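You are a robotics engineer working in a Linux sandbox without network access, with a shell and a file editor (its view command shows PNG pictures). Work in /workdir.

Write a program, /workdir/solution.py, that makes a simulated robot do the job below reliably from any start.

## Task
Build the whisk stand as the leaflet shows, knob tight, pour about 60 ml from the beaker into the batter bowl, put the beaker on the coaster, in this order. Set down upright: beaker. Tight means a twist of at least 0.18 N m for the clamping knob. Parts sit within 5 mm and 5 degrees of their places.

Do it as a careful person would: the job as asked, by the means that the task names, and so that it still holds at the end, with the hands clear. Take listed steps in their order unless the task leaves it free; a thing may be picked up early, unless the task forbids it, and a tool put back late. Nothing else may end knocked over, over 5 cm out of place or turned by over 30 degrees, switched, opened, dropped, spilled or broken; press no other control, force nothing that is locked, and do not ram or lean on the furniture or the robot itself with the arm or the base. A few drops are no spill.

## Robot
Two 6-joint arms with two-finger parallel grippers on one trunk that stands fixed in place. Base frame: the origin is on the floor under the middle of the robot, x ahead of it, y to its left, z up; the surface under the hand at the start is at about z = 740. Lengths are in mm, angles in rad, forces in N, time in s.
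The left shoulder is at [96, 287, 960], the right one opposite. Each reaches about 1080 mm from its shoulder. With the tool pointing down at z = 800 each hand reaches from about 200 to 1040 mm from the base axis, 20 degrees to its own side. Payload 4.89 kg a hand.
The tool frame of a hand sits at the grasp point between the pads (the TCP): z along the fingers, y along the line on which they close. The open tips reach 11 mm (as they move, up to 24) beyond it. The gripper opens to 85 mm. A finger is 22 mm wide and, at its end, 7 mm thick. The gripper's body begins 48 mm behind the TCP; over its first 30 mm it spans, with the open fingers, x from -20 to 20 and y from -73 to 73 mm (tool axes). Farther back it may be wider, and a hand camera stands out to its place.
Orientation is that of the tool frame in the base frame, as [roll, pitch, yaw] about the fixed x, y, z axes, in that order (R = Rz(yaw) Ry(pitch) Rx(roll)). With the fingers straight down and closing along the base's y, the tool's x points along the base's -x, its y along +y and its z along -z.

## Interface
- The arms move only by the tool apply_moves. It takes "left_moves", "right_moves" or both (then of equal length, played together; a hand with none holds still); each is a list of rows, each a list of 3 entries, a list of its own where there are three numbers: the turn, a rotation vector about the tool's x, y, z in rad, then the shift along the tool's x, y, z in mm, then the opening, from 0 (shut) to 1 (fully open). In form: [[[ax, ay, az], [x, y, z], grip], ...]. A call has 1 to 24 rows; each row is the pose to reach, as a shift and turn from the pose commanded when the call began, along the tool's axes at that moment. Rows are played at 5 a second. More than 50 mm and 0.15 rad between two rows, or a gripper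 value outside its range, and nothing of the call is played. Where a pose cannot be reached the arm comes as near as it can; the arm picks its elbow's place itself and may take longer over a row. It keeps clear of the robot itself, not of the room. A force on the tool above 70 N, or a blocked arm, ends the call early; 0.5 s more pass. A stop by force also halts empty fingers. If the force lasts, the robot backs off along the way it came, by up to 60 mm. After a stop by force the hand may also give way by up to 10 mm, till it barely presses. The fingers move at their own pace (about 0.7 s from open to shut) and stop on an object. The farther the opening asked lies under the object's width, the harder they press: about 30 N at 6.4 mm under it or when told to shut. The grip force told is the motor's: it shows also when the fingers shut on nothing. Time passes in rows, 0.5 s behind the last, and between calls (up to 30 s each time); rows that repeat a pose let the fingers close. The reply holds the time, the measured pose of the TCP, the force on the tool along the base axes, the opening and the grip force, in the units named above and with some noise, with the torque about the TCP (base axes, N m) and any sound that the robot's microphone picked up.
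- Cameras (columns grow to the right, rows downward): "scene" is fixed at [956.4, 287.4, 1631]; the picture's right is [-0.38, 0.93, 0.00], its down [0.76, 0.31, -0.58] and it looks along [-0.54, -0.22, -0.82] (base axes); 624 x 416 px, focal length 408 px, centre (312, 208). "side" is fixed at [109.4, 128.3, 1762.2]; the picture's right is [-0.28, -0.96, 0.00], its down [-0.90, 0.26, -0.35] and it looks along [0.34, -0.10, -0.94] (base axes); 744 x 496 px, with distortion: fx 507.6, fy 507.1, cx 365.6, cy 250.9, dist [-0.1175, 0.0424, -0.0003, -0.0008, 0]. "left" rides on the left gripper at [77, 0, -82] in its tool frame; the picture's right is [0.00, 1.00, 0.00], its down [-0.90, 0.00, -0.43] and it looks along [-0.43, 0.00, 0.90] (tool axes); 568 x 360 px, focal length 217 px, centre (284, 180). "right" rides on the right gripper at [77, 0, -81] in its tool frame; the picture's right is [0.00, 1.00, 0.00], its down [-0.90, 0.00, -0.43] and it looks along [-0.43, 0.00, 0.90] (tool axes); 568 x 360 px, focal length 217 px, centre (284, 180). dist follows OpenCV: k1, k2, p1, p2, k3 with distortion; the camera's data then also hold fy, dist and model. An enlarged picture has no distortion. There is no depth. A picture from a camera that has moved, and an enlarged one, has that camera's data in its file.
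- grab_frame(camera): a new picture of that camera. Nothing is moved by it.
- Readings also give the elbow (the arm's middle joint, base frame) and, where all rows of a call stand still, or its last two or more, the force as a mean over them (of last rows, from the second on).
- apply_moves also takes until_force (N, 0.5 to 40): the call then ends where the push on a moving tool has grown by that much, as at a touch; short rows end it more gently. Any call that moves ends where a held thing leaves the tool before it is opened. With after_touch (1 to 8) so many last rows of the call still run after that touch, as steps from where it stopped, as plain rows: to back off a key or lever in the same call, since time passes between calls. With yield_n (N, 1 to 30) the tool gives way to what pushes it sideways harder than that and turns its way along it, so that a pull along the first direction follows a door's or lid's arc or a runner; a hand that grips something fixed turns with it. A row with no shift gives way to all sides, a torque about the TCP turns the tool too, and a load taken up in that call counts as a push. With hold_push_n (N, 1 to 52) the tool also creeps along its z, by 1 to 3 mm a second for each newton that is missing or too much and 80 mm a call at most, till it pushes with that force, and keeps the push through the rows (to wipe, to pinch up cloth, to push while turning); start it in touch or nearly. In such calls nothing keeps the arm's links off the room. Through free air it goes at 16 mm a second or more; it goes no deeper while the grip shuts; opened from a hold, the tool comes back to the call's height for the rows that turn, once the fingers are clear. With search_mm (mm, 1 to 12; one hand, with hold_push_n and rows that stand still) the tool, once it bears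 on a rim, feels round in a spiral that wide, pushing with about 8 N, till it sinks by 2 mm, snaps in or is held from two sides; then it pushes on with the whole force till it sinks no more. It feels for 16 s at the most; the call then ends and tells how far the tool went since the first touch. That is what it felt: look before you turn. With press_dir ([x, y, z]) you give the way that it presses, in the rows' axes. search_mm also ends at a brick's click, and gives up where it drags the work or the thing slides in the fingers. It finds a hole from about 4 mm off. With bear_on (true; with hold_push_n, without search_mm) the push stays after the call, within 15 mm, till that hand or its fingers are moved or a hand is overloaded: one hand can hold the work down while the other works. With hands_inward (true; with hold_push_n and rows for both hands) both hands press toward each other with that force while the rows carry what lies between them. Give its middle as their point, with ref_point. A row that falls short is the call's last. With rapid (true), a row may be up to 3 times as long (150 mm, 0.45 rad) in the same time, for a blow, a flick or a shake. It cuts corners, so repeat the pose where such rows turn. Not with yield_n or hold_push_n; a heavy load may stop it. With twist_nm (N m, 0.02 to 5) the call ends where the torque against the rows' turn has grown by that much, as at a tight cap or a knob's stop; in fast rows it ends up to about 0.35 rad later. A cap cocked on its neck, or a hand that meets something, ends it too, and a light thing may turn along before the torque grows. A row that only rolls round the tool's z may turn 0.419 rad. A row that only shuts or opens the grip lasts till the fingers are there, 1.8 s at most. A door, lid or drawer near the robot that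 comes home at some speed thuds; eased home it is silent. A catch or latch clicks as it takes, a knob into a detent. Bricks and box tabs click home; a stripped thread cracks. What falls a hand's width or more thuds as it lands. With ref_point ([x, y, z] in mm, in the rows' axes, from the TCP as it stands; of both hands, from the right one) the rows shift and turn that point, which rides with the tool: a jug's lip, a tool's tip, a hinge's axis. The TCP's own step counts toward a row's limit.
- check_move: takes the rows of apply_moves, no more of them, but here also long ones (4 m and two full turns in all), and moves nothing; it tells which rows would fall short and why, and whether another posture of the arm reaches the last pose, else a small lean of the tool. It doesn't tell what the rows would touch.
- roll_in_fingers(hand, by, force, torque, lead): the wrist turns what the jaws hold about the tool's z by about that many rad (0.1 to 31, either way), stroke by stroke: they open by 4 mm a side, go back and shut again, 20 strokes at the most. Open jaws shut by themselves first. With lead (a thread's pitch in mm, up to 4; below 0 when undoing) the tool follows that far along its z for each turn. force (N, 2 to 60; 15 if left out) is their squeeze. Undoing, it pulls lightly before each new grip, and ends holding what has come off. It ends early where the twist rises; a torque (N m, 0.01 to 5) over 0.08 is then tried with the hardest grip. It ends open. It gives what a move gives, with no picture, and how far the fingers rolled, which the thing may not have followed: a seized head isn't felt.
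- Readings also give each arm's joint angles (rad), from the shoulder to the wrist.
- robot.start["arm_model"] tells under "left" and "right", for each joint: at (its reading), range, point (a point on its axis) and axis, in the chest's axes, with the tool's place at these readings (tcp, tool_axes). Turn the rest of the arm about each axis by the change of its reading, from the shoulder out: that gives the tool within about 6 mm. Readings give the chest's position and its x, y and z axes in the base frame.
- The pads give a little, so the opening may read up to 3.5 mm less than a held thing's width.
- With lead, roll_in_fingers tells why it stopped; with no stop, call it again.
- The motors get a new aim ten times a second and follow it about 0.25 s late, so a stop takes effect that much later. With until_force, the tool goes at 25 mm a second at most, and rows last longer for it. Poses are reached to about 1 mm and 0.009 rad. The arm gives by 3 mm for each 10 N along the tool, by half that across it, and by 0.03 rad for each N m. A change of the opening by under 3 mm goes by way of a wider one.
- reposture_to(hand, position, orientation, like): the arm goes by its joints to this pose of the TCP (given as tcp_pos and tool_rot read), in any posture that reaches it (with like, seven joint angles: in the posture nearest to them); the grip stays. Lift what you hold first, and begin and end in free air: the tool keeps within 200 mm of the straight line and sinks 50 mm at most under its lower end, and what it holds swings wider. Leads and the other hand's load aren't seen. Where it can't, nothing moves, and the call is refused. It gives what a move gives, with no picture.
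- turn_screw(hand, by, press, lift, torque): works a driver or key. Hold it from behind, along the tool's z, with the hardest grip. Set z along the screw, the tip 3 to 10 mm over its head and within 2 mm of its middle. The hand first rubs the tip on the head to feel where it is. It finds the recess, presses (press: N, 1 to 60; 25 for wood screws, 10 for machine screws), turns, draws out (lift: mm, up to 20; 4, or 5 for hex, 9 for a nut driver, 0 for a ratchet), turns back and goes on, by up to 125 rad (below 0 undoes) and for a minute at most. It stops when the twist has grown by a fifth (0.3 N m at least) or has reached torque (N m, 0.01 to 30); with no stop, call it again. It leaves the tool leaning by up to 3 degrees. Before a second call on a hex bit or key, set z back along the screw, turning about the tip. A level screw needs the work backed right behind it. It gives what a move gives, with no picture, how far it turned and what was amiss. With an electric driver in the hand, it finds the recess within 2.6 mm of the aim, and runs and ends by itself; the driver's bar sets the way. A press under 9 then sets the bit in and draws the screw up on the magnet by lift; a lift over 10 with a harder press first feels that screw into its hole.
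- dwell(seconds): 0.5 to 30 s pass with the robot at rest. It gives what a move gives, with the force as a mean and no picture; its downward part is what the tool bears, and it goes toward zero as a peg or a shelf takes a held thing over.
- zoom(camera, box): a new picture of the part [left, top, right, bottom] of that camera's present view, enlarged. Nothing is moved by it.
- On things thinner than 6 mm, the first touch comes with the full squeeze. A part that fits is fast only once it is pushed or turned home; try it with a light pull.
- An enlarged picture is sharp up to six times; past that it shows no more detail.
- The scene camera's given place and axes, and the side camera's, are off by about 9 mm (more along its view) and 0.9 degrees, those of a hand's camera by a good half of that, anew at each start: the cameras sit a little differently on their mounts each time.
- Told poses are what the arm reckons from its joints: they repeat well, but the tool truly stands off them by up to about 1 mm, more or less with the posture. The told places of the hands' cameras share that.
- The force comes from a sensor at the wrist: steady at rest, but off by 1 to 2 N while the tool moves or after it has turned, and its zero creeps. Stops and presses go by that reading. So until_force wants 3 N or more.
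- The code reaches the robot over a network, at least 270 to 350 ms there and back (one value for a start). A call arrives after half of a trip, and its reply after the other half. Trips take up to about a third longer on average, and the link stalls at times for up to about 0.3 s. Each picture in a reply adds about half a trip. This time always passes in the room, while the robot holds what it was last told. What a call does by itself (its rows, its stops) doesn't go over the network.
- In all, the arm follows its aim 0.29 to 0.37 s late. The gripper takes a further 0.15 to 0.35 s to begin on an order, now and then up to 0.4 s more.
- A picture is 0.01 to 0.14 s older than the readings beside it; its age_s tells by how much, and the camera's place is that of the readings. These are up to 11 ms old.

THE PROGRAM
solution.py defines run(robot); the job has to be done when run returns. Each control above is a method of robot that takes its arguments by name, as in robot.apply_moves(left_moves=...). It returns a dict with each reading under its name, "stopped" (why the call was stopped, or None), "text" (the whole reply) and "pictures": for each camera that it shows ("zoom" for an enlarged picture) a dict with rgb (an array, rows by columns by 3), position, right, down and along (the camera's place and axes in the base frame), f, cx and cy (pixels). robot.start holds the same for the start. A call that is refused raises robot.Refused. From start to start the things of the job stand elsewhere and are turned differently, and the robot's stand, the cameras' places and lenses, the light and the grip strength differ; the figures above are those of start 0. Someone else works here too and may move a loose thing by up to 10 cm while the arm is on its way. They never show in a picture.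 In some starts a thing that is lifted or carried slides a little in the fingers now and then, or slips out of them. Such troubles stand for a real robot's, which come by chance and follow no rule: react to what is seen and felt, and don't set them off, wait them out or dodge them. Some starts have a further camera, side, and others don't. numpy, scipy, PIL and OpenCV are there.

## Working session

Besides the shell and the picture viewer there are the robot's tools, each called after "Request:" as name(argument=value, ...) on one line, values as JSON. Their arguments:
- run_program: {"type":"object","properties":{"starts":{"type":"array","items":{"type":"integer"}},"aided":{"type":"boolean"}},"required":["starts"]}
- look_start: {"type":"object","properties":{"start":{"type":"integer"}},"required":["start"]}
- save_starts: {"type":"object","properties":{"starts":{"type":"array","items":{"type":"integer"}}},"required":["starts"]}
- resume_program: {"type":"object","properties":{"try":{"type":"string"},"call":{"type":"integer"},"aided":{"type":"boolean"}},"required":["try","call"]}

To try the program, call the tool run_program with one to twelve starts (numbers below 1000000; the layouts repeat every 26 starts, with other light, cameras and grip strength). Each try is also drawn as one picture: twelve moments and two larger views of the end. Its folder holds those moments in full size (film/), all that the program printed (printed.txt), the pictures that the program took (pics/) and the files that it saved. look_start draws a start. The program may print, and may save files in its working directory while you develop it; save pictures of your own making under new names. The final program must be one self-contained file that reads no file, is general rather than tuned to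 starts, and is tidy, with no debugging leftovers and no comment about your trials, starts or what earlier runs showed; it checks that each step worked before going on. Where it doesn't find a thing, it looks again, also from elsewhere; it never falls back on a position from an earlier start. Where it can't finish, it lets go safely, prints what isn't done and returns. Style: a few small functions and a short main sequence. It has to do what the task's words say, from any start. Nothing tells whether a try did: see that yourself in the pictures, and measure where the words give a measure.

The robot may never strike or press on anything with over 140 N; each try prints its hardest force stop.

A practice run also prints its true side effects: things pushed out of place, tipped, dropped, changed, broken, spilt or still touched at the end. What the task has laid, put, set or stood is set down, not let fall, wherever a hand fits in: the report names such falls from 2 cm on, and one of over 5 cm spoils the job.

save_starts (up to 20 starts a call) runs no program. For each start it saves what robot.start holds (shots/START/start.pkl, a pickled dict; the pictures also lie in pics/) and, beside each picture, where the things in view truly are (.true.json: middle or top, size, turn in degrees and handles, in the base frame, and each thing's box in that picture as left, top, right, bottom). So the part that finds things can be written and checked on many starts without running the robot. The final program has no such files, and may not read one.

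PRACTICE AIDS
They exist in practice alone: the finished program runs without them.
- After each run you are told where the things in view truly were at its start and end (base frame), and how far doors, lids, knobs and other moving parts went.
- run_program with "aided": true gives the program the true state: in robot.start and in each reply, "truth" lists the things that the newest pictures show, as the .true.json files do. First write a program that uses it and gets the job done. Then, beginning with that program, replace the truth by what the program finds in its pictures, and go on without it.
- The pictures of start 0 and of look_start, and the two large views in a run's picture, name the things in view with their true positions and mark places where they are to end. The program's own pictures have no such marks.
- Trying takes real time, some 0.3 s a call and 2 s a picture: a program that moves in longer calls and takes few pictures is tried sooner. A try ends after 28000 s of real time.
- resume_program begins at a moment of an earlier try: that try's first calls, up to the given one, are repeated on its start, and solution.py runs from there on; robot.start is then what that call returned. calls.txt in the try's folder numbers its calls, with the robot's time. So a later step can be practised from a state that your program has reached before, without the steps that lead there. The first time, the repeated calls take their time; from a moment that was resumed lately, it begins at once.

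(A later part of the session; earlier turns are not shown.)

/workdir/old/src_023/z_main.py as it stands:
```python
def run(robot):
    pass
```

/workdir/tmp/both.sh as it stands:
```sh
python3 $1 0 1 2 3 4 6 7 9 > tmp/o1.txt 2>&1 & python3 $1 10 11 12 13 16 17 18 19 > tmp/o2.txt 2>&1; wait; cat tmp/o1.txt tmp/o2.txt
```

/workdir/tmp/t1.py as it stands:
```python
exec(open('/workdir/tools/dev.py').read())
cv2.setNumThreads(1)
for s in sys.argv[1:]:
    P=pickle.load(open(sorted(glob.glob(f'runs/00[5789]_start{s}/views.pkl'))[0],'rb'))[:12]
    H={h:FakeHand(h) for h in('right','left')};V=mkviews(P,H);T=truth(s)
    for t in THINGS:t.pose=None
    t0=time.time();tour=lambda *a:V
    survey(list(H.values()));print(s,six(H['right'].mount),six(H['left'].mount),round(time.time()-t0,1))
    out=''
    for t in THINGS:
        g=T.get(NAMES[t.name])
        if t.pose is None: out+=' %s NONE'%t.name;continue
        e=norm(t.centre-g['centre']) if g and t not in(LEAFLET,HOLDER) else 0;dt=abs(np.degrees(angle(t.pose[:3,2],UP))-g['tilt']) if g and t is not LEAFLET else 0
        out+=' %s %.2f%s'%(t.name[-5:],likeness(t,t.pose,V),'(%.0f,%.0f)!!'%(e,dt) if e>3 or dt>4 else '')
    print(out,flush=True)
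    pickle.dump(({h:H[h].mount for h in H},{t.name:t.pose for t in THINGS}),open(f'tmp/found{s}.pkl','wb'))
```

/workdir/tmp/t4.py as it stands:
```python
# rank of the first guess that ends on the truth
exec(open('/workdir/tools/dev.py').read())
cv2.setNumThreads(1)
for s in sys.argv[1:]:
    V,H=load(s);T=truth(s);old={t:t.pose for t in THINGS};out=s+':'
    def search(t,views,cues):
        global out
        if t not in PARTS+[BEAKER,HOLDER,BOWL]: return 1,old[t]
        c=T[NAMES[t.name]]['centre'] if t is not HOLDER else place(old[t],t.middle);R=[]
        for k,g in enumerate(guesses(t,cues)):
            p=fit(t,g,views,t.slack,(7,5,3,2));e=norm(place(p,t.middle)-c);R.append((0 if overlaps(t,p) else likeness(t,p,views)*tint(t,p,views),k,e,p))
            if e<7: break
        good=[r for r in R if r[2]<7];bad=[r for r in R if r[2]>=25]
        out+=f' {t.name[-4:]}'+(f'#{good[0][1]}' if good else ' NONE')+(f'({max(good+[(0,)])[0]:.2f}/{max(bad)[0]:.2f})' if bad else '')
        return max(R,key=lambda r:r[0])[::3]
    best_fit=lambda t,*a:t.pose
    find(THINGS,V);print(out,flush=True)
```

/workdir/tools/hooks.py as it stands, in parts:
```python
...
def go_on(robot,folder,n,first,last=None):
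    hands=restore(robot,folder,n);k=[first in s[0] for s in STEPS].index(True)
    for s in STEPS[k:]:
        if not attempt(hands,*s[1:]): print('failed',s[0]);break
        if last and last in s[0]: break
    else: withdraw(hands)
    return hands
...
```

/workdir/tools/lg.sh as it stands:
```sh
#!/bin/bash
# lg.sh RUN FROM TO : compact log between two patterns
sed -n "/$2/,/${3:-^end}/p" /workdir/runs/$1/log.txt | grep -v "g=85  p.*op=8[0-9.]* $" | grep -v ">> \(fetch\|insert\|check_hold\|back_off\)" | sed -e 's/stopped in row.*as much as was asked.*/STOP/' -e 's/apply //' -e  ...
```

View /workdir/tmp/a.png

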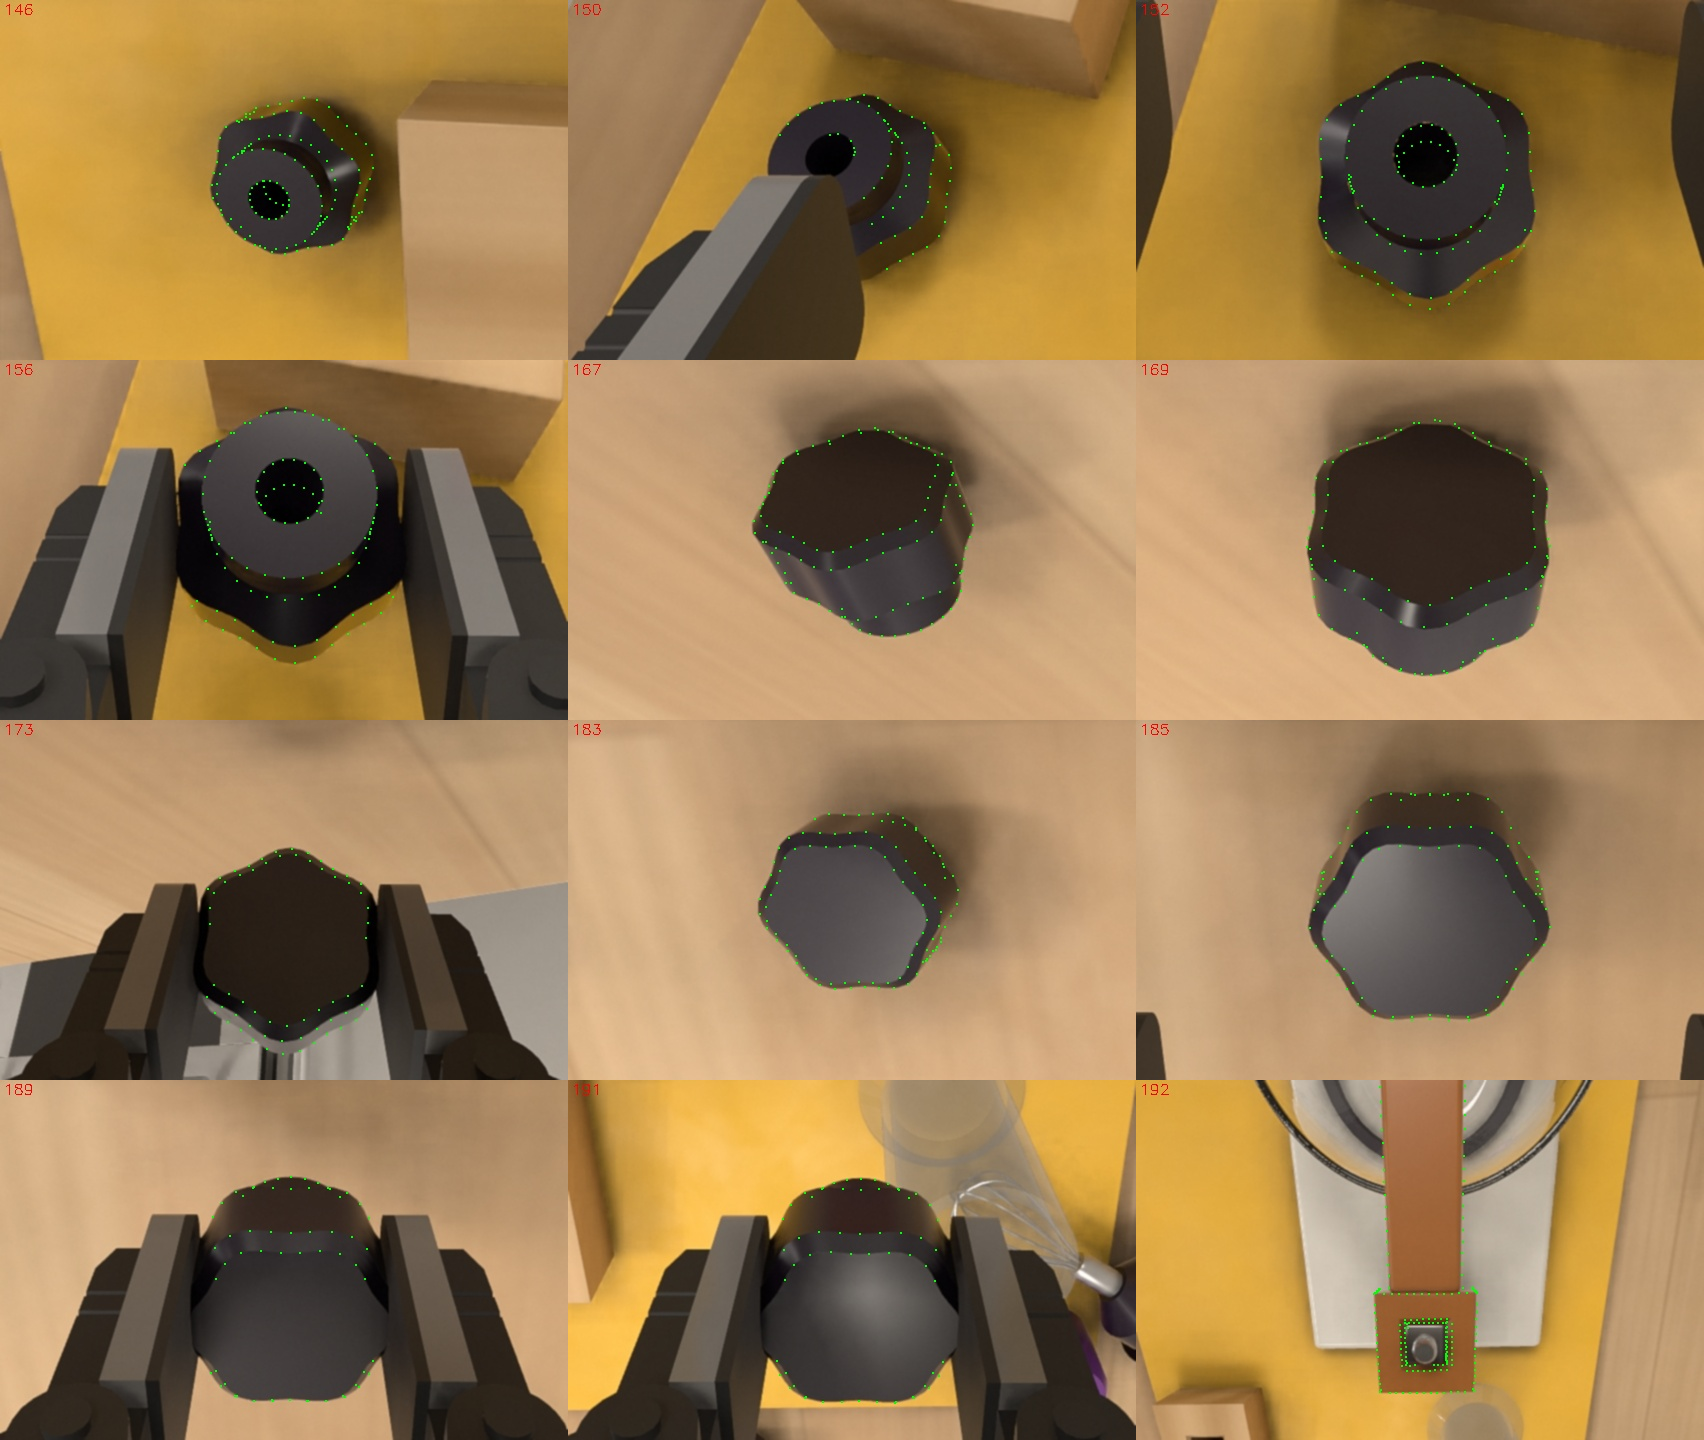

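```bash
cd /workdir && sed -i '/KNOB: \[Pinch/,+2s/), 30, /), 31, /g' src/h_grip.py && grep -A2 "KNOB: \[Pinch" src/h_grip.py && tools/mk.sh
```

```text
    KNOB: [Pinch((0, 0, 18), 31, 8, [0], 0, [0]), Pinch((0, 0, 18), 31, 6, [25, 40, 55], 0.3),
           Pinch((0, 0, 18), 31, 6, [80], 3), Pinch((0, 0, 11), 31, 5, [125, 140], 3),
           Pinch((0, 0, 12.5), 25, 5, [90], 4, [-90, 90]), Pinch((0, 0, 16), 31, 4, [180], 6, [0])],
```

Request:
run_program(starts=[4,7,8,10,11,12,15,18], aided=true)

```text
start 4: the program ran to its end; ended at 1690 s after 489 calls; force stops 0; side effects: none; picture: runs/027_start4/film.png
truly, at the start (base frame, mm): whisk stand foot middle [623.0, 115.0, 774.0], turned 171.0 degrees; steel column middle [530.0, -129.0, 823.0], turned 73.0 degrees; batter bowl middle [626.0, 368.0, 786.0], turned -5.0 degrees; holder arm middle [436.0, 125.0, 758.0], turned 94.0 degrees; geared whisk middle [753.0, -76.0, 766.0], turned -104.0 degrees; clamping knob middle [467.0, -138.0, 796.0], turned -90.0 degrees; blender motor middle [369.0, -57.0, 796.0], turned 180.0 degrees; battery pack middle [625.0, -280.0, 766.0], turned 155.0 degrees; beaker middle [448.0, 456.0, 791.0], turned 2.0 degrees; coaster middle [440.0, 353.0, 752.0], turned 166.0 degrees; whisk holder middle [652.0, -79.0, 813.0], turned -90.0 degrees; column rest middle [467.0, -105.0, 766.0], turned -90.0 degrees; yellow backdrop board middle [576.0, 105.0, 744.0], turned -90.0 degrees
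truly, at the end (base frame, mm): whisk stand foot middle [623.0, 115.0, 774.0], turned 171.0 degrees; steel column middle [538.0, 128.0, 839.0], turned -9.0 degrees; batter bowl middle [660.0, 110.0, 802.0], turned -17.0 degrees; holder arm middle [598.0, 119.0, 892.0], turned 171.0 degrees; geared whisk middle [644.0, 111.0, 857.0], turned -58.0 degrees; clamping knob middle [539.0, 128.0, 916.0], turned -105.0 degrees; blender motor middle [647.0, 111.0, 979.0], turned -12.0 degrees; battery pack middle [648.0, 110.0, 1045.0], turned -140.0 degrees; beaker middle [805.0, -379.0, 783.0], turned -77.0 degrees; coaster middle [440.0, 353.0, 752.0], turned 166.0 degrees
Trouble: the bowl slipped out.
Trouble: the knob is not where it was.
Trouble: the battery slipped out.
Trouble: the beaker slid in the fingers.
About 35 ml are poured.
Trouble: too little has come out.
About 35 ml are poured.
Trouble: too little has come out.
About 33 ml are poured.
Trouble: too little has come out.
About 34 ml are poured.
Trouble: too little has come out.
About 33 ml are poured.
Trouble: too little has come out.
About 33 ml are poured.
Trouble: too little has come out.
About 35 ml are poured.
Trouble: too little has come out.
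Not done: pour, put the beaker on the coaster

start 7: the program ran to its end; ended at 816 s after 254 calls; force stops 0; side effects: none; picture: runs/027_start7/film.png
truly, at the start (base frame, mm): whisk stand foot middle [567.0, 17.0, 774.0], turned -91.0 degrees; steel column middle [657.0, -261.0, 823.0], turned 176.0 degrees; batter bowl middle [607.0, 262.0, 786.0], turned -76.0 degrees; holder arm middle [424.0, 53.0, 758.0], turned -70.0 degrees; geared whisk middle [519.0, -467.0, 763.0], turned 19.0 degrees; clamping knob middle [415.0, -222.0, 797.0], turned -91.0 degrees; blender motor middle [624.0, -425.0, 764.0], turned -6.0 degrees; battery pack middle [694.0, -178.0, 768.0], turned -180.0 degrees; beaker middle [429.0, 342.0, 791.0], turned -62.0 degrees; coaster middle [428.0, 196.0, 752.0], turned -91.0 degrees; whisk holder middle [600.0, -166.0, 813.0], turned -91.0 degrees; column rest middle [415.0, -189.0, 766.0], turned -91.0 degrees
truly, at the end (base frame, mm): whisk stand foot middle [567.0, 18.0, 774.0], turned -90.0 degrees; steel column middle [566.0, -69.0, 839.0], turned 90.0 degrees; batter bowl middle [566.0, 54.0, 802.0], turned -166.0 degrees; holder arm middle [567.0, -8.0, 892.0], turned -91.0 degrees; geared whisk middle [568.0, 41.0, 857.0], turned 47.0 degrees; clamping knob middle [566.0, -67.0, 916.0], turned -12.0 degrees; blender motor middle [568.0, 43.0, 980.0], turned 123.0 degrees; battery pack middle [568.0, 44.0, 1045.0], turned -161.0 degrees; beaker middle [428.0, 195.0, 799.0], turned -58.0 degrees; coaster middle [428.0, 196.0, 753.0], turned -90.0 degrees
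About 61 ml are poured.
Done.

start 8: the program ran to its end; ended at 803 s after 253 calls; force stops 0; side effects: none; picture: runs/027_start8/film.png
truly, at the start (base frame, mm): whisk stand foot middle [511.0, -83.0, 774.0], turned -90.0 degrees; steel column middle [314.0, -237.0, 823.0], turned -125.0 degrees; batter bowl middle [531.0, 175.0, 786.0], turned -90.0 degrees; holder arm middle [349.0, -114.0, 758.0], turned 107.0 degrees; geared whisk middle [700.0, -194.0, 764.0], turned -88.0 degrees; clamping knob middle [361.0, -323.0, 797.0], turned -90.0 degrees; blender motor middle [443.0, -442.0, 804.0], turned -148.0 degrees; battery pack middle [648.0, -400.0, 766.0], turned 70.0 degrees; beaker middle [365.0, 287.0, 791.0], turned 97.0 degrees; coaster middle [341.0, 49.0, 752.0], turned 3.0 degrees; whisk holder middle [546.0, -265.0, 813.0], turned -90.0 degrees; column rest middle [361.0, -290.0, 766.0], turned -90.0 degrees; tea towel middle [635.0, 397.0, 761.0], its own corners [[753.0, 416.0, 741.0], [626.0, 470.0, 741.0], [568.0, 329.0, 741.0], [595.0, 286.0, 740.0]], 22% lying open; yellow backdrop board middle [471.0, -80.0, 744.0], turned -90.0 degrees; whisk stand leaflet middle [779.0, 100.0, 873.0], turned -91.0 degrees
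truly, at the end (base frame, mm): whisk stand foot middle [511.0, -83.0, 774.0], turned -90.0 degrees; steel column middle [511.0, -170.0, 839.0], turned 180.0 degrees; batter bowl middle [511.0, -46.0, 802.0], turned -3.0 degrees; holder arm middle [512.0, -109.0, 892.0], turned -91.0 degrees; geared whisk middle [512.0, -61.0, 858.0], turned 100.0 degrees; clamping knob middle [511.0, -169.0, 916.0], turned 175.0 degrees; blender motor middle [512.0, -59.0, 980.0], turned -28.0 degrees; battery pack middle [512.0, -58.0, 1045.0], turned 140.0 degrees; beaker middle [338.0, 48.0, 799.0], turned -143.0 degrees; coaster middle [341.0, 49.0, 752.0], turned 3.0 degrees
About 57 ml are poured.
Done.

start 10: the program ran to its end; ended at 828 s after 250 calls; force stops 0; side effects: none; picture: runs/027_start10/film.png
truly, at the start (base frame, mm): whisk stand foot middle [494.0, 26.0, 774.0], turned 88.0 degrees; steel column middle [450.0, -134.0, 823.0], turned 162.0 degrees; batter bowl middle [539.0, 251.0, 786.0], turned -91.0 degrees; holder arm middle [370.0, 8.0, 758.0], turned -91.0 degrees; geared whisk middle [841.0, -427.0, 763.0], turned -142.0 degrees; clamping knob middle [376.0, -234.0, 796.0], turned -83.0 degrees; blender motor middle [497.0, -329.0, 804.0], turned 134.0 degrees; battery pack middle [284.0, -136.0, 761.0], turned 45.0 degrees; beaker middle [287.0, 61.0, 783.0], turned 95.0 degrees; coaster middle [308.0, 160.0, 751.0], turned 148.0 degrees; whisk holder middle [547.0, -189.0, 813.0], turned -91.0 degrees; column rest middle [362.0, -212.0, 766.0], turned -91.0 degrees; yellow backdrop board middle [475.0, -3.0, 744.0], turned -91.0 degrees; whisk stand leaflet middle [775.0, 190.0, 873.0], turned -87.0 degrees
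truly, at the end (base frame, mm): whisk stand foot middle [494.0, 26.0, 774.0], turned 88.0 degrees; steel column middle [498.0, 112.0, 839.0], turned -2.0 degrees; batter bowl middle [494.0, -12.0, 802.0], turned -155.0 degrees; holder arm middle [496.0, 52.0, 892.0], turned 87.0 degrees; geared whisk middle [494.0, 4.0, 857.0], turned -88.0 degrees; clamping knob middle [498.0, 111.0, 916.0], turned -121.0 degrees; blender motor middle [494.0, 2.0, 979.0], turned 42.0 degrees; battery pack middle [494.0, 1.0, 1045.0], turned -116.0 degrees; beaker middle [339.0, 161.0, 799.0], turned 69.0 degrees; coaster middle [339.0, 161.0, 752.0], turned 147.0 degrees
About 60 ml are poured.
Done.

start 11: the program ran to its end; ended at 1006 s after 312 calls; force stops 0; side effects: none; picture: runs/027_start11/film.png
truly, at the start (base frame, mm): whisk stand foot middle [461.0, 17.0, 775.0], turned -90.0 degrees; steel column middle [411.0, -161.0, 823.0], turned -70.0 degrees; batter bowl middle [471.0, 237.0, 787.0], turned 101.0 degrees; holder arm middle [274.0, 56.0, 759.0], turned 116.0 degrees; geared whisk middle [651.0, -153.0, 763.0], turned 72.0 degrees; clamping knob middle [299.0, -220.0, 797.0], turned -23.0 degrees; blender motor middle [232.0, -149.0, 796.0], turned 163.0 degrees; battery pack middle [378.0, -318.0, 770.0], turned 57.0 degrees; beaker middle [337.0, 357.0, 792.0], turned 15.0 degrees; coaster middle [271.0, 208.0, 753.0], turned 4.0 degrees; whisk holder middle [496.0, -165.0, 813.0], turned -90.0 degrees; yellow backdrop board middle [421.0, 20.0, 745.0], turned -90.0 degrees; column rest middle [311.0, -190.0, 766.0], turned -90.0 degrees; whisk stand leaflet middle [711.0, 189.0, 873.0], turned -91.0 degrees; tea towel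 middle [585.0, 497.0, 761.0], its own corners [[703.0, 516.0, 741.0], [576.0, 570.0, 741.0], [518.0, 429.0, 741.0], [545.0, 386.0, 740.0]], 22% lying open
truly, at the end (base frame, mm): whisk stand foot middle [461.0, 18.0, 774.0], turned -90.0 degrees; steel column middle [461.0, -68.0, 840.0], turned 90.0 degrees; batter bowl middle [462.0, 55.0, 802.0], turned 110.0 degrees; holder arm middle [462.0, -8.0, 892.0], turned -91.0 degrees; geared whisk middle [462.0, 40.0, 858.0], turned 36.0 degrees; clamping knob middle [461.0, -67.0, 916.0], turned 63.0 degrees; blender motor middle [462.0, 42.0, 980.0], turned -46.0 degrees; battery pack middle [462.0, 43.0, 1045.0], turned -61.0 degrees; beaker middle [271.0, 208.0, 799.0], turned -10.0 degrees; coaster middle [271.0, 208.0, 753.0], turned 4.0 degrees; tea towel middle [585.0, 497.0, 761.0], its own corners [[703.0, 516.0, 741.0], [576.0, 570.0, 741.0], [518.0, 430.0, 741.0], [545.0, 386.0, 740.0]], 22% lying open
Trouble: the holder arm was missed.
About 58 ml are poured.
Done.

start 12: the program ran to its end; ended at 1097 s after 338 calls; force stops 0; side effects: none; picture: runs/027_start12/film.png
truly, at the start (base frame, mm): whisk stand foot middle [611.0, 18.0, 774.0], turned -90.0 degrees; steel column middle [380.0, -51.0, 815.0], turned 21.0 degrees; batter bowl middle [612.0, 227.0, 786.0], turned 5.0 degrees; holder arm middle [476.0, -20.0, 758.0], turned 95.0 degrees; geared whisk middle [1023.0, -171.0, 763.0], turned 84.0 degrees; clamping knob middle [461.0, -223.0, 797.0], turned -90.0 degrees; blender motor middle [659.0, -393.0, 796.0], turned 54.0 degrees; battery pack middle [566.0, -245.0, 770.0], turned 7.0 degrees; beaker middle [528.0, 354.0, 791.0], turned 20.0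 degrees; coaster middle [471.0, 195.0, 753.0], turned -90.0 degrees; whisk holder middle [646.0, -165.0, 813.0], turned -90.0 degrees; column rest middle [461.0, -190.0, 766.0], turned -90.0 degrees; tea towel middle [735.0, 497.0, 761.0], its own corners [[853.0, 516.0, 741.0], [726.0, 570.0, 741.0], [668.0, 430.0, 741.0], [695.0, 386.0, 740.0]], 22% lying open; yellow backdrop board middle [571.0, 20.0, 744.0], turned -90.0 degrees
truly, at the end (base frame, mm): whisk stand foot middle [611.0, 18.0, 774.0], turned -90.0 degrees; steel column middle [611.0, -68.0, 839.0], turned -90.0 degrees; batter bowl middle [617.0, 55.0, 802.0], turned 157.0 degrees; holder arm middle [611.0, -8.0, 892.0], turned -91.0 degrees; geared whisk middle [611.0, 40.0, 857.0], turned 175.0 degrees; clamping knob middle [611.0, -67.0, 916.0], turned -50.0 degrees; blender motor middle [611.0, 42.0, 980.0], turned 24.0 degrees; battery pack middle [611.0, 43.0, 1045.0], turned -122.0 degrees; beaker middle [470.0, 196.0, 799.0], turned 18.0 degrees; coaster middle [470.0, 195.0, 753.0], turned -90.0 degrees
Trouble: the battery slipped out.
Trouble: the battery slipped out.
About 61 ml are poured.
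Done.

start 15: the program ran to its end; ended at 775 s after 238 calls; force stops 0; side effects: none; picture: runs/027_start15/film.png
truly, at the start (base frame, mm): whisk stand foot middle [557.0, -53.0, 774.0], turned -87.0 degrees; steel column middle [342.0, -91.0, 815.0], turned 0.0 degrees; batter bowl middle [558.0, 165.0, 786.0], turned 11.0 degrees; holder arm middle [411.0, -47.0, 758.0], turned -87.0 degrees; geared whisk middle [619.0, -439.0, 766.0], turned 53.0 degrees; clamping knob middle [418.0, -300.0, 796.0], turned -87.0 degrees; blender motor middle [403.0, -404.0, 804.0], turned 125.0 degrees; battery pack middle [803.0, -223.0, 761.0], turned -32.0 degrees; beaker middle [425.0, 293.0, 791.0], turned -27.0 degrees; coaster middle [409.0, 118.0, 752.0], turned -87.0 degrees; whisk stand leaflet middle [830.0, 123.0, 873.0], turned -95.0 degrees; whisk holder middle [600.0, -234.0, 813.0], turned -87.0 degrees; tea towel middle [686.0, 447.0, 762.0], its own corners [[803.0, 466.0, 741.0], [676.0, 520.0, 741.0], [618.0, 379.0, 741.0], [645.0, 336.0, 741.0]], 22% lying open; column rest middle [416.0, -267.0, 766.0], turned -87.0 degrees
truly, at the end (base frame, mm): whisk stand foot middle [557.0, -54.0, 774.0], turned -87.0 degrees; steel column middle [560.0, -140.0, 839.0], turned 93.0 degrees; batter bowl middle [556.0, -15.0, 802.0], turned 134.0 degrees; holder arm middle [557.0, -79.0, 892.0], turned -87.0 degrees; geared whisk middle [553.0, -32.0, 857.0], turned 47.0 degrees; clamping knob middle [560.0, -139.0, 916.0], turned -58.0 degrees; blender motor middle [553.0, -30.0, 979.0], turned -105.0 degrees; battery pack middle [553.0, -29.0, 1045.0], turned -28.0 degrees; beaker middle [409.0, 119.0, 799.0], turned -27.0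 degrees; coaster middle [409.0, 118.0, 752.0], turned -87.0 degrees
About 62 ml are poured.
Done.

start 18: the program ran to its end; ended at 1012 s after 317 calls; force stops 0; side effects: none; picture: runs/027_start18/film.png
truly, at the start (base frame, mm): whisk stand foot middle [611.0, -33.0, 774.0], turned -90.0 degrees; steel column middle [528.0, -429.0, 815.0], turned -99.0 degrees; batter bowl middle [631.0, 225.0, 786.0], turned -90.0 degrees; holder arm middle [466.0, -20.0, 758.0], turned -90.0 degrees; geared whisk middle [705.0, -295.0, 770.0], turned 173.0 degrees; clamping knob middle [457.0, -282.0, 797.0], turned -28.0 degrees; blender motor middle [559.0, -266.0, 804.0], turned -113.0 degrees; battery pack middle [681.0, -405.0, 770.0], turned 138.0 degrees; beaker middle [424.0, 319.0, 791.0], turned 142.0 degrees; coaster middle [453.0, 188.0, 753.0], turned -163.0 degrees; whisk holder middle [646.0, -215.0, 813.0], turned -90.0 degrees; column rest middle [461.0, -240.0, 766.0], turned -90.0 degrees; yellow backdrop board middle [571.0, -30.0, 744.0], turned -90.0 degrees
truly, at the end (base frame, mm): whisk stand foot middle [611.0, -32.0, 774.0], turned -90.0 degrees; steel column middle [611.0, -119.0, 839.0], turned 180.0 degrees; batter bowl middle [611.0, 4.0, 802.0], turned 30.0 degrees; holder arm middle [611.0, -58.0, 892.0], turned -90.0 degrees; geared whisk middle [610.0, -11.0, 858.0], turned -113.0 degrees; clamping knob middle [611.0, -118.0, 916.0], turned 8.0 degrees; blender motor middle [610.0, -9.0, 980.0], turned 123.0 degrees; battery pack middle [609.0, -7.0, 1045.0], turned -13.0 degrees; beaker middle [452.0, 187.0, 799.0], turned 141.0 degrees; coaster middle [453.0, 188.0, 753.0], turned -163.0 degrees
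Trouble: the motor slipped out.
Trouble: the motor slipped out.
About 61 ml are poured.
Done.
```

```bash
cd /workdir; tools/lg.sh 027_start4 "flatten_coaster" "too little" 190 | cut -c1-190
```

```text
>> flatten_coaster [] cpu 0.0 
>> choose ['beaker'] cpu 3.3 left grip [ 0.26 -0.36 62.35 -127.61 66.28 62.24] w 53 open 79
>> choose ['beaker'] cpu 0.2 left grip [ 0.26 -0.36 62.35 -127.61 66.28 62.24] w 53 open 79
 fit beaker v[350, 352] like 0.64 moved [-0.4 0.29 -1.93 0.78 0.87 0. ] at [448.05 455.9 749.16] err [ 0.12 -0.25 0.66] tilt 0.2/0
#353 1150s l n=7 g=79 p=[448.9, 455.3, 857.2] F=[-0.3, -1.2, 3.6] op=79.1 
 fit beaker v[350, 352, 354] like 0.58 moved [ 0.38 -0.42 0.04 -0.32 -0.01 0. ] at [448.44 455.25 749.21] err [ 0.5 -0.66 0.71] tilt 0.2/0
#355 1154s l n=4 g=79 {8} p=[448.6, 455.4, 811.8] F=[-0.3, 0.4, -0.5] op=79.1 
#356 1157s l n=2 g=0 p=[448.5, 455.4, 811.8] F=[-0.8, -0.7, -0.1] op=53.1 
#357 1160s l n=7 g=0 p=[448.4, 455.1, 841.2] F=[-0.6, -0.2, -2.7] op=53.1 
 fit beaker v[358] like 0.17 moved [-0.15 -0.02 -0.12 0.01 -0.06 -0.02] at [448.4 455.08 778.79] err [-0.53 -0.89 14.29] tilt 0.2/1
 fit beaker v[358] like 0.44 moved [11.1 -0.61 5.42 0.1 -5.55 -0.14] at [447.08 458.23 766.77] err [ 0.4 -1.11 2.08] tilt 5.5/1
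#359 1162s l n=2 g=0 {8} p=[448.3, 455.0, 841.1] F=[0.1, 0.1, -2.0] op=53.1 
#360 1165s l n=16 g=0 {4} p=[447.8, 456.1, 825.0] F=[0.2, 0.2, -0.8] op=53.1 STOP
#361 1166s l n=2 g=73 p=[447.0, 455.6, 825.0] F=[-0.2, -0.4, -0.3] op=73.6 
#362 1168s l n=4 g=73 p=[447.8, 455.7, 880.2] F=[-0.3, -0.2, -0.6] op=73.6 
!! fetch the beaker slid in the fingers
!! pour the beaker slid in the fingers
#363 1174s l n=7 g=73 {25} p=[447.9, 455.4, 1000.0] F=[0.6, -0.6, -1.1] op=73.6 
>> choose ['beaker'] cpu 3.2 right grip [ -0.19 -0.4 62.35 -70.78 111.55 34.52] w 53 open 79
>> choose ['beaker'] cpu 0.2 right grip [ -0.19 -0.4 62.35 -70.78 111.55 34.52] w 53 open 79
#364 1184s l n=24 g=73 p=[406.9, 558.6, 1094.5] F=[0.1, 2.3, -1.2] op=73.6 
#365 1187s l n=10 g=73 p=[406.9, 600.5, 1148.7] F=[0.0, 3.5, -2.8] op=73.6 
 fit beaker v[368, 370] like 0.56 moved [-0.52 -1.37 -0.1 0.16 -0.1 0. ] at [448. 454. 749.11] err [ 0.98 -2.03 0.61] tilt 0.0/0
#371 1204s r n=4 g=79 p=[447.1, 453.7, 856.0] F=[0.3, 0.0, -0.9] op=79.1 
 fit beaker v[368, 370, 372] like 0.54 moved [-0.02 0.19 -0.12 0.02 -0.04 0. ] at [448.01 454.2 748.99] err [ 0.96 -1.84 0.49] tilt 0.1/0
#373 1208s r n=4 g=79 {8} p=[448.1, 453.7, 811.5] F=[-0.2, -0.2, -0.3] op=79.1 
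#374 1211s r n=2 g=0 p=[447.6, 453.9, 812.0] F=[-0.2, 0.8, 2.4] op=53.6 
#375 1213s r n=7 g=0 p=[447.7, 453.8, 841.4] F=[-0.4, 0.7, -2.7] op=53.6 
 fit beaker v[376] like 0.26 moved [-0.11 -0.1 0.05 0.01 -0.05 -0.02] at [447.64 454.36 778.45] err [-1.31 -1.69 0.95] tilt 0.1/0
 fit beaker v[376] like 0.44 moved [ 0.71 -0.78 -0.84 0.2 -3.83 -0.26] at [449.8 456.59 778.48] err [-0.54 -1.9 0.88] tilt 3.8/0
#377 1222s r n=24 g=0 p=[611.2, 337.4, 1137.0] F=[-0.2, 0.6, -1.7] op=53.6 
#378 1228s r n=23 g=0 p=[725.4, 80.8, 921.3] F=[-0.2, -0.2, -2.5] op=53.6 
 fit beaker v[379] like 0.46 moved [-0.1 0.04 -0.32 -0. 0.05 0. ] at [726.31 80.45 858.58] err [ 1.25 -0.75 1.08] tilt 0.3/4
 fit beaker v[379] like 0.46 moved [ 0.54 -0.08 -1.04 0.03 0.23 -0.04] at [726.99 79.49 858.57] err [ 1.83 -1.6 1.07] tilt 0.3/4
>> level [] cpu 0.0 v379 44.1
#380 1234s r n=21 g=0 p=[712.4, 79.9, 925.5] F=[-0.2, -1.2, -0.9] op=53.6 
#381 1240s dwell r n= g=-1 {'seconds': 5} p=[712.4, 79.8, 925.7] F=[0.3, -0.7, -1.0] op=53.6 
#382 1246s r n=22 g=0 p=[724.8, 79.1, 922.4] F=[0.1, 0.0, -2.2] op=53.6 
 fit beaker v[383] like 0.49 moved [-0.2 -0.02 0.05 -0. -0.05 0. ] at [725.55 78.92 859.79] err [ 1.56 -1.28 1.29] tilt 0.2/4
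 fit beaker v[383] like 0.49 moved [-0.35 -0.05 0.17 -0.03 -0.08 0.03] at [725.45 79.11 859.82] err [ 1.49 -1.1 1.32] tilt 0.2/4
>> level [] cpu 0.0 v383 18.7
#384 1252s r n=21 g=0 p=[712.7, 80.4, 925.6] F=[0.0, -1.1, -0.6] op=53.6 
#385 1258s dwell r n= g=-1 {'seconds': 5} p=[712.8, 80.3, 925.6] F=[0.2, -0.9, -0.9] op=53.6 
#386 1264s r n=22 g=0 p=[724.7, 78.8, 922.2] F=[-0.2, 0.3, -1.8] op=53.6 
 fit beaker v[387] like 0.49 moved [ 0.02 -0.02 0.13 -0. -0.04 0. ] at [725.34 78.78 859.49] err [ 1.41 -1.47 1.99] tilt 0.3/3
 fit beaker v[387] like 0.50 moved [ 0.04 -0.05 0.15 -0.04 -0.13 0.04] at [725.28 78.86 859.45] err [ 1.41 -1.44 1.95] tilt 0.4/3
>> level [] cpu 0.0 v387 21.0
#388 1270s r n=21 g=0 p=[713.1, 79.2, 925.4] F=[0.3, -1.1, -1.0] op=53.6 
#389 1276s dwell r n= g=-1 {'seconds': 5} p=[713.1, 79.1, 925.4] F=[-0.1, -0.9, -1.3] op=53.6 
#390 1282s r n=22 g=0 p=[724.7, 79.9, 922.0] F=[-0.3, 0.0, -1.7] op=53.6 
 fit beaker v[391] like 0.49 moved [ 0.11 0.09 0.09 -0.02 -0.03 0.02] at [725.36 79.56 859.15] err [ 1.36 -1.51 1.65] tilt 0.1/4
 fit beaker v[391] like 0.48 moved [ 0.2 0.09 0.03 -0.07 -0.24 0.08] at [725.23 79.63 859.12] err [ 1.35 -1.55 1.62] tilt 0.2/4
>> level [] cpu 0.0 v391 21.0
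!! pour too little has come out
```

```bash
cd /workdir && wc -l src/*.py && cat src/j_pour.py && cat src/z_main.py
```

```text
   75 src/a_geometry.py
  212 src/b_shapes.py
   33 src/c_body.py
  134 src/d_vision.py
  152 src/e_search.py
  200 src/f_arm.py
  127 src/g_look.py
  168 src/h_grip.py
  176 src/i_build.py
   90 src/j_pour.py
   52 src/z_main.py
 1419 total
# ---------------------------------------------------------------- pouring

POUR_ML, ML_PER_MM = 60, 1.5
# The batter is thick: what stays in the beaker, as a level, depends on how far it is tipped.
STAYING_LEVELS, TILTS = (17.5, 24, 30.5, 47), rad((108, 102, 96, 84))


def pouring(plan, tilt):
    """The beaker's pose, tipped that far with its lip over the bowl."""
    bearing, aim, spin = plan
    lip = shift(-50, 0, 75.5 + np.interp(tilt, rad([0, 20, 65]), [105, 100, 55]))
    return seat(BOWL) @ turn(z=bearing) @ lip @ turn(z=aim) @ turn(y=tilt) @ shift(-26, 0, -85) @ turn(z=spin)


def plan_pour(known, hand, grip):
    """The cost, the side from which the beaker is tipped, the way that it points and how the hand holds it."""
    def cost(plan):
        worst = 0
        for tilt in rad([108, 0, 55, 30, 80]):
            worst = max(worst, strain(hand, pouring(plan, tilt) @ tool, grip.width, [BEAKER]))
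            skin = np.pad(place(pouring(plan, tilt), BEAKER.skin[:150]), ((0, 0), (0, 1)))
            room = gaps(skin, [BEAKER]).min() if worst < np.inf else 0
            if room < 6:
                return np.inf
            worst = max(worst, 25 / room)
        return worst

    tool, key = turn(z=-facing(grip)) @ grip.pose, (hand, *grip.pose[2].round(2))
    if key not in known:
        plans = itertools.product(rad(range(-75, 76, 15)), rad(range(-80, 81, 20)), rad([-65, -55, 55, 65]))
        known[key] = *min((cost(plan), plan) for plan in plans), plan_seat(BEAKER, hand, grip)[0]
    tipping, (bearing, aim, spin), setting_down = known[key]
    return tipping + setting_down, (bearing, aim, spin - facing(grip))


def level(view, contrast):
    """The height of the lowest edge of that contrast on the near wall of the beaker."""
    eye = place(inv(BEAKER.pose), view.pose[:3, 3])
    heights, bearings = np.arange(8, 84, 0.5)[:, None], np.linspace(-0.6, 0.6, 25)
    spokes = np.exp(1j * (np.arctan2(eye[1], eye[0]) + bearings)) * (22 + heights / 30)
    jump = 0
    for slant in range(-12, 13, 2):
        wall = place(BEAKER.pose, np.dstack([spokes.real, spokes.imag, heights + slant * bearings]))
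        shade = np.log(sample(view.rgb, view.project(wall)[0]) + 15)
        sharp, lasting = shade[9:-5] - shade[5:-9], shade[14:] - shade[:-14]
        jump = np.maximum(jump, norm(np.median([sharp, lasting], axis=2), axis=2).min(0))
    first = np.argmax(jump > min(contrast, 0.6 * jump.max()))
    return np.average(heights[7:-7, 0][first:first + 5], weights=jump[first:first + 5] + 1e-9)


def flatten_coaster(hands):
    """Pushes a coaster that rocks on the board's edge a little farther onto the board."""
    at = place(inv(BOARD.pose), COASTER.centre)[:2]
    way = BOARD.pose[:2, :2] @ (np.clip(at, [-350, -140], [350, 140]) - at)
    if 11 < norm(way) < 42:
        frame = shift(*COASTER.pose[:2, 3], TABLE_Z + 3 + tip_z(40)) @ turn(z=np.arctan2(way[1], way[0]))
        ways = [(hand, frame @ shift(-62) @ turn(z=flip) @ DOWN) for hand in hands for flip in around(2)]
        hand, pose = min(ways, key=lambda way: strain(*way, 40))
        before = COASTER.centre
        refit(COASTER, examine(hand, COASTER, pose))
        hand.grip, pose = 40 / 85, shift(*(COASTER.centre - before)[:2]) @ pose
        travel(hand, shift(z=30) @ pose)
        hand.go(pose, until_force=8)
        hand.go(shift(*way + 11 * unit(way)) @ hand.pose, 3, until_force=8)
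        hand.go(shift(*-5 * unit(way), 55) @ hand.pose)
        COASTER.pose = shift(*COASTER.centre[:2] + way, TABLE_Z + 8)


def pour(hands):
    planner = functools.partial(plan_pour, {})
    make_room(hands, BEAKER, planner)
    hand, plan = fetch(hands, BEAKER, planner)
    now = level(carry(hand, pouring(plan, 0) @ inv(hand.hold)), 0.08 if BEAKER.full else 0.25)
    BEAKER.full = BEAKER.full or now
    aim = wanted = BEAKER.full - POUR_ML / ML_PER_MM
    for _ in range(3):
        if now > wanted + 5:
            tilts = np.linspace(0, np.interp(aim, STAYING_LEVELS, TILTS), 21)
            poses = [pouring(plan, tilt) @ inv(hand.hold) for tilt in tilts]
            hand.play(poses[1:])
            hand.robot.dwell(seconds=5)
            reached = min(range(len(poses)), key=lambda k: norm(rotvec(inv(hand.pose) @ poses[k])))
            hand.play(poses[reached::-1])
            now = level(check_hold(hand), 0.08)
            aim -= (now - wanted) / 2
    print(f"About {(BEAKER.full - now) * ML_PER_MM:.0f} ml are poured.")
    if now > wanted + 8:
        raise Trouble("too little has come out")


# ---------------------------------------------------------------- the job

# Each step's name, its action and the things that it needs.
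STEPS = [
    ("look round", survey, []),
    *((f"fit the {part.name}", functools.partial(mount, part), [FOOT, part])
      for part in (COLUMN, BOWL, ARM, KNOB, WHISK, MOTOR, BATTERY)),
    ("lay the coaster flat", flatten_coaster, [FOOT, BOARD, COASTER]),
    ("pour", pour, [FOOT, BEAKER, COASTER]),
    ("put the beaker on the coaster", functools.partial(mount, BEAKER), [FOOT, BEAKER, COASTER])]


def attempt(hands, action, needed):
    """Tries the action a few times, backing off and looking round between the tries."""
    for tried in range(8):
        try:
            seek(hands, needed, 40 * (tried % 3))
            action(hands)
            return True
        except (Trouble, hands[0].robot.Refused) as trouble:
            print(f"Trouble: {trouble}.")
            back_off(hands)
    return False


def back_off(hands):
    for hand in hands:
        with contextlib.suppress(Trouble):
            if hand.pose[2, 3] < 1000 or room_at(hand, hand.pose) < 25:
                hand.go(shift(z=max(50, 1000 - hand.pose[2, 3])) @ hand.pose, until_force=25)


def withdraw(hands):
    """Puts down what is still held and takes the hands clear."""
    for hand in hands:
        with contextlib.suppress(Trouble):
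            if hand.held:
                put_aside(hands, hand.held)
        with contextlib.suppress(Trouble):
            if hand.held:
                set_down(hand, shift(z=TABLE_Z - hand.pose[2, 3]) @ hand.pose @ hand.hold)
            park(hand)


def run(robot):
    hands = Hand(robot, "right"), Hand(robot, "left")
    hands[0].other, hands[1].other = hands[::-1]
    steps = list(STEPS)
    while steps and attempt(hands, *steps[0][1:]):
        steps.pop(0)
    withdraw(hands)
    print("Not done: " + ", ".join(name for name, *_ in steps) if steps else "Done.")
```

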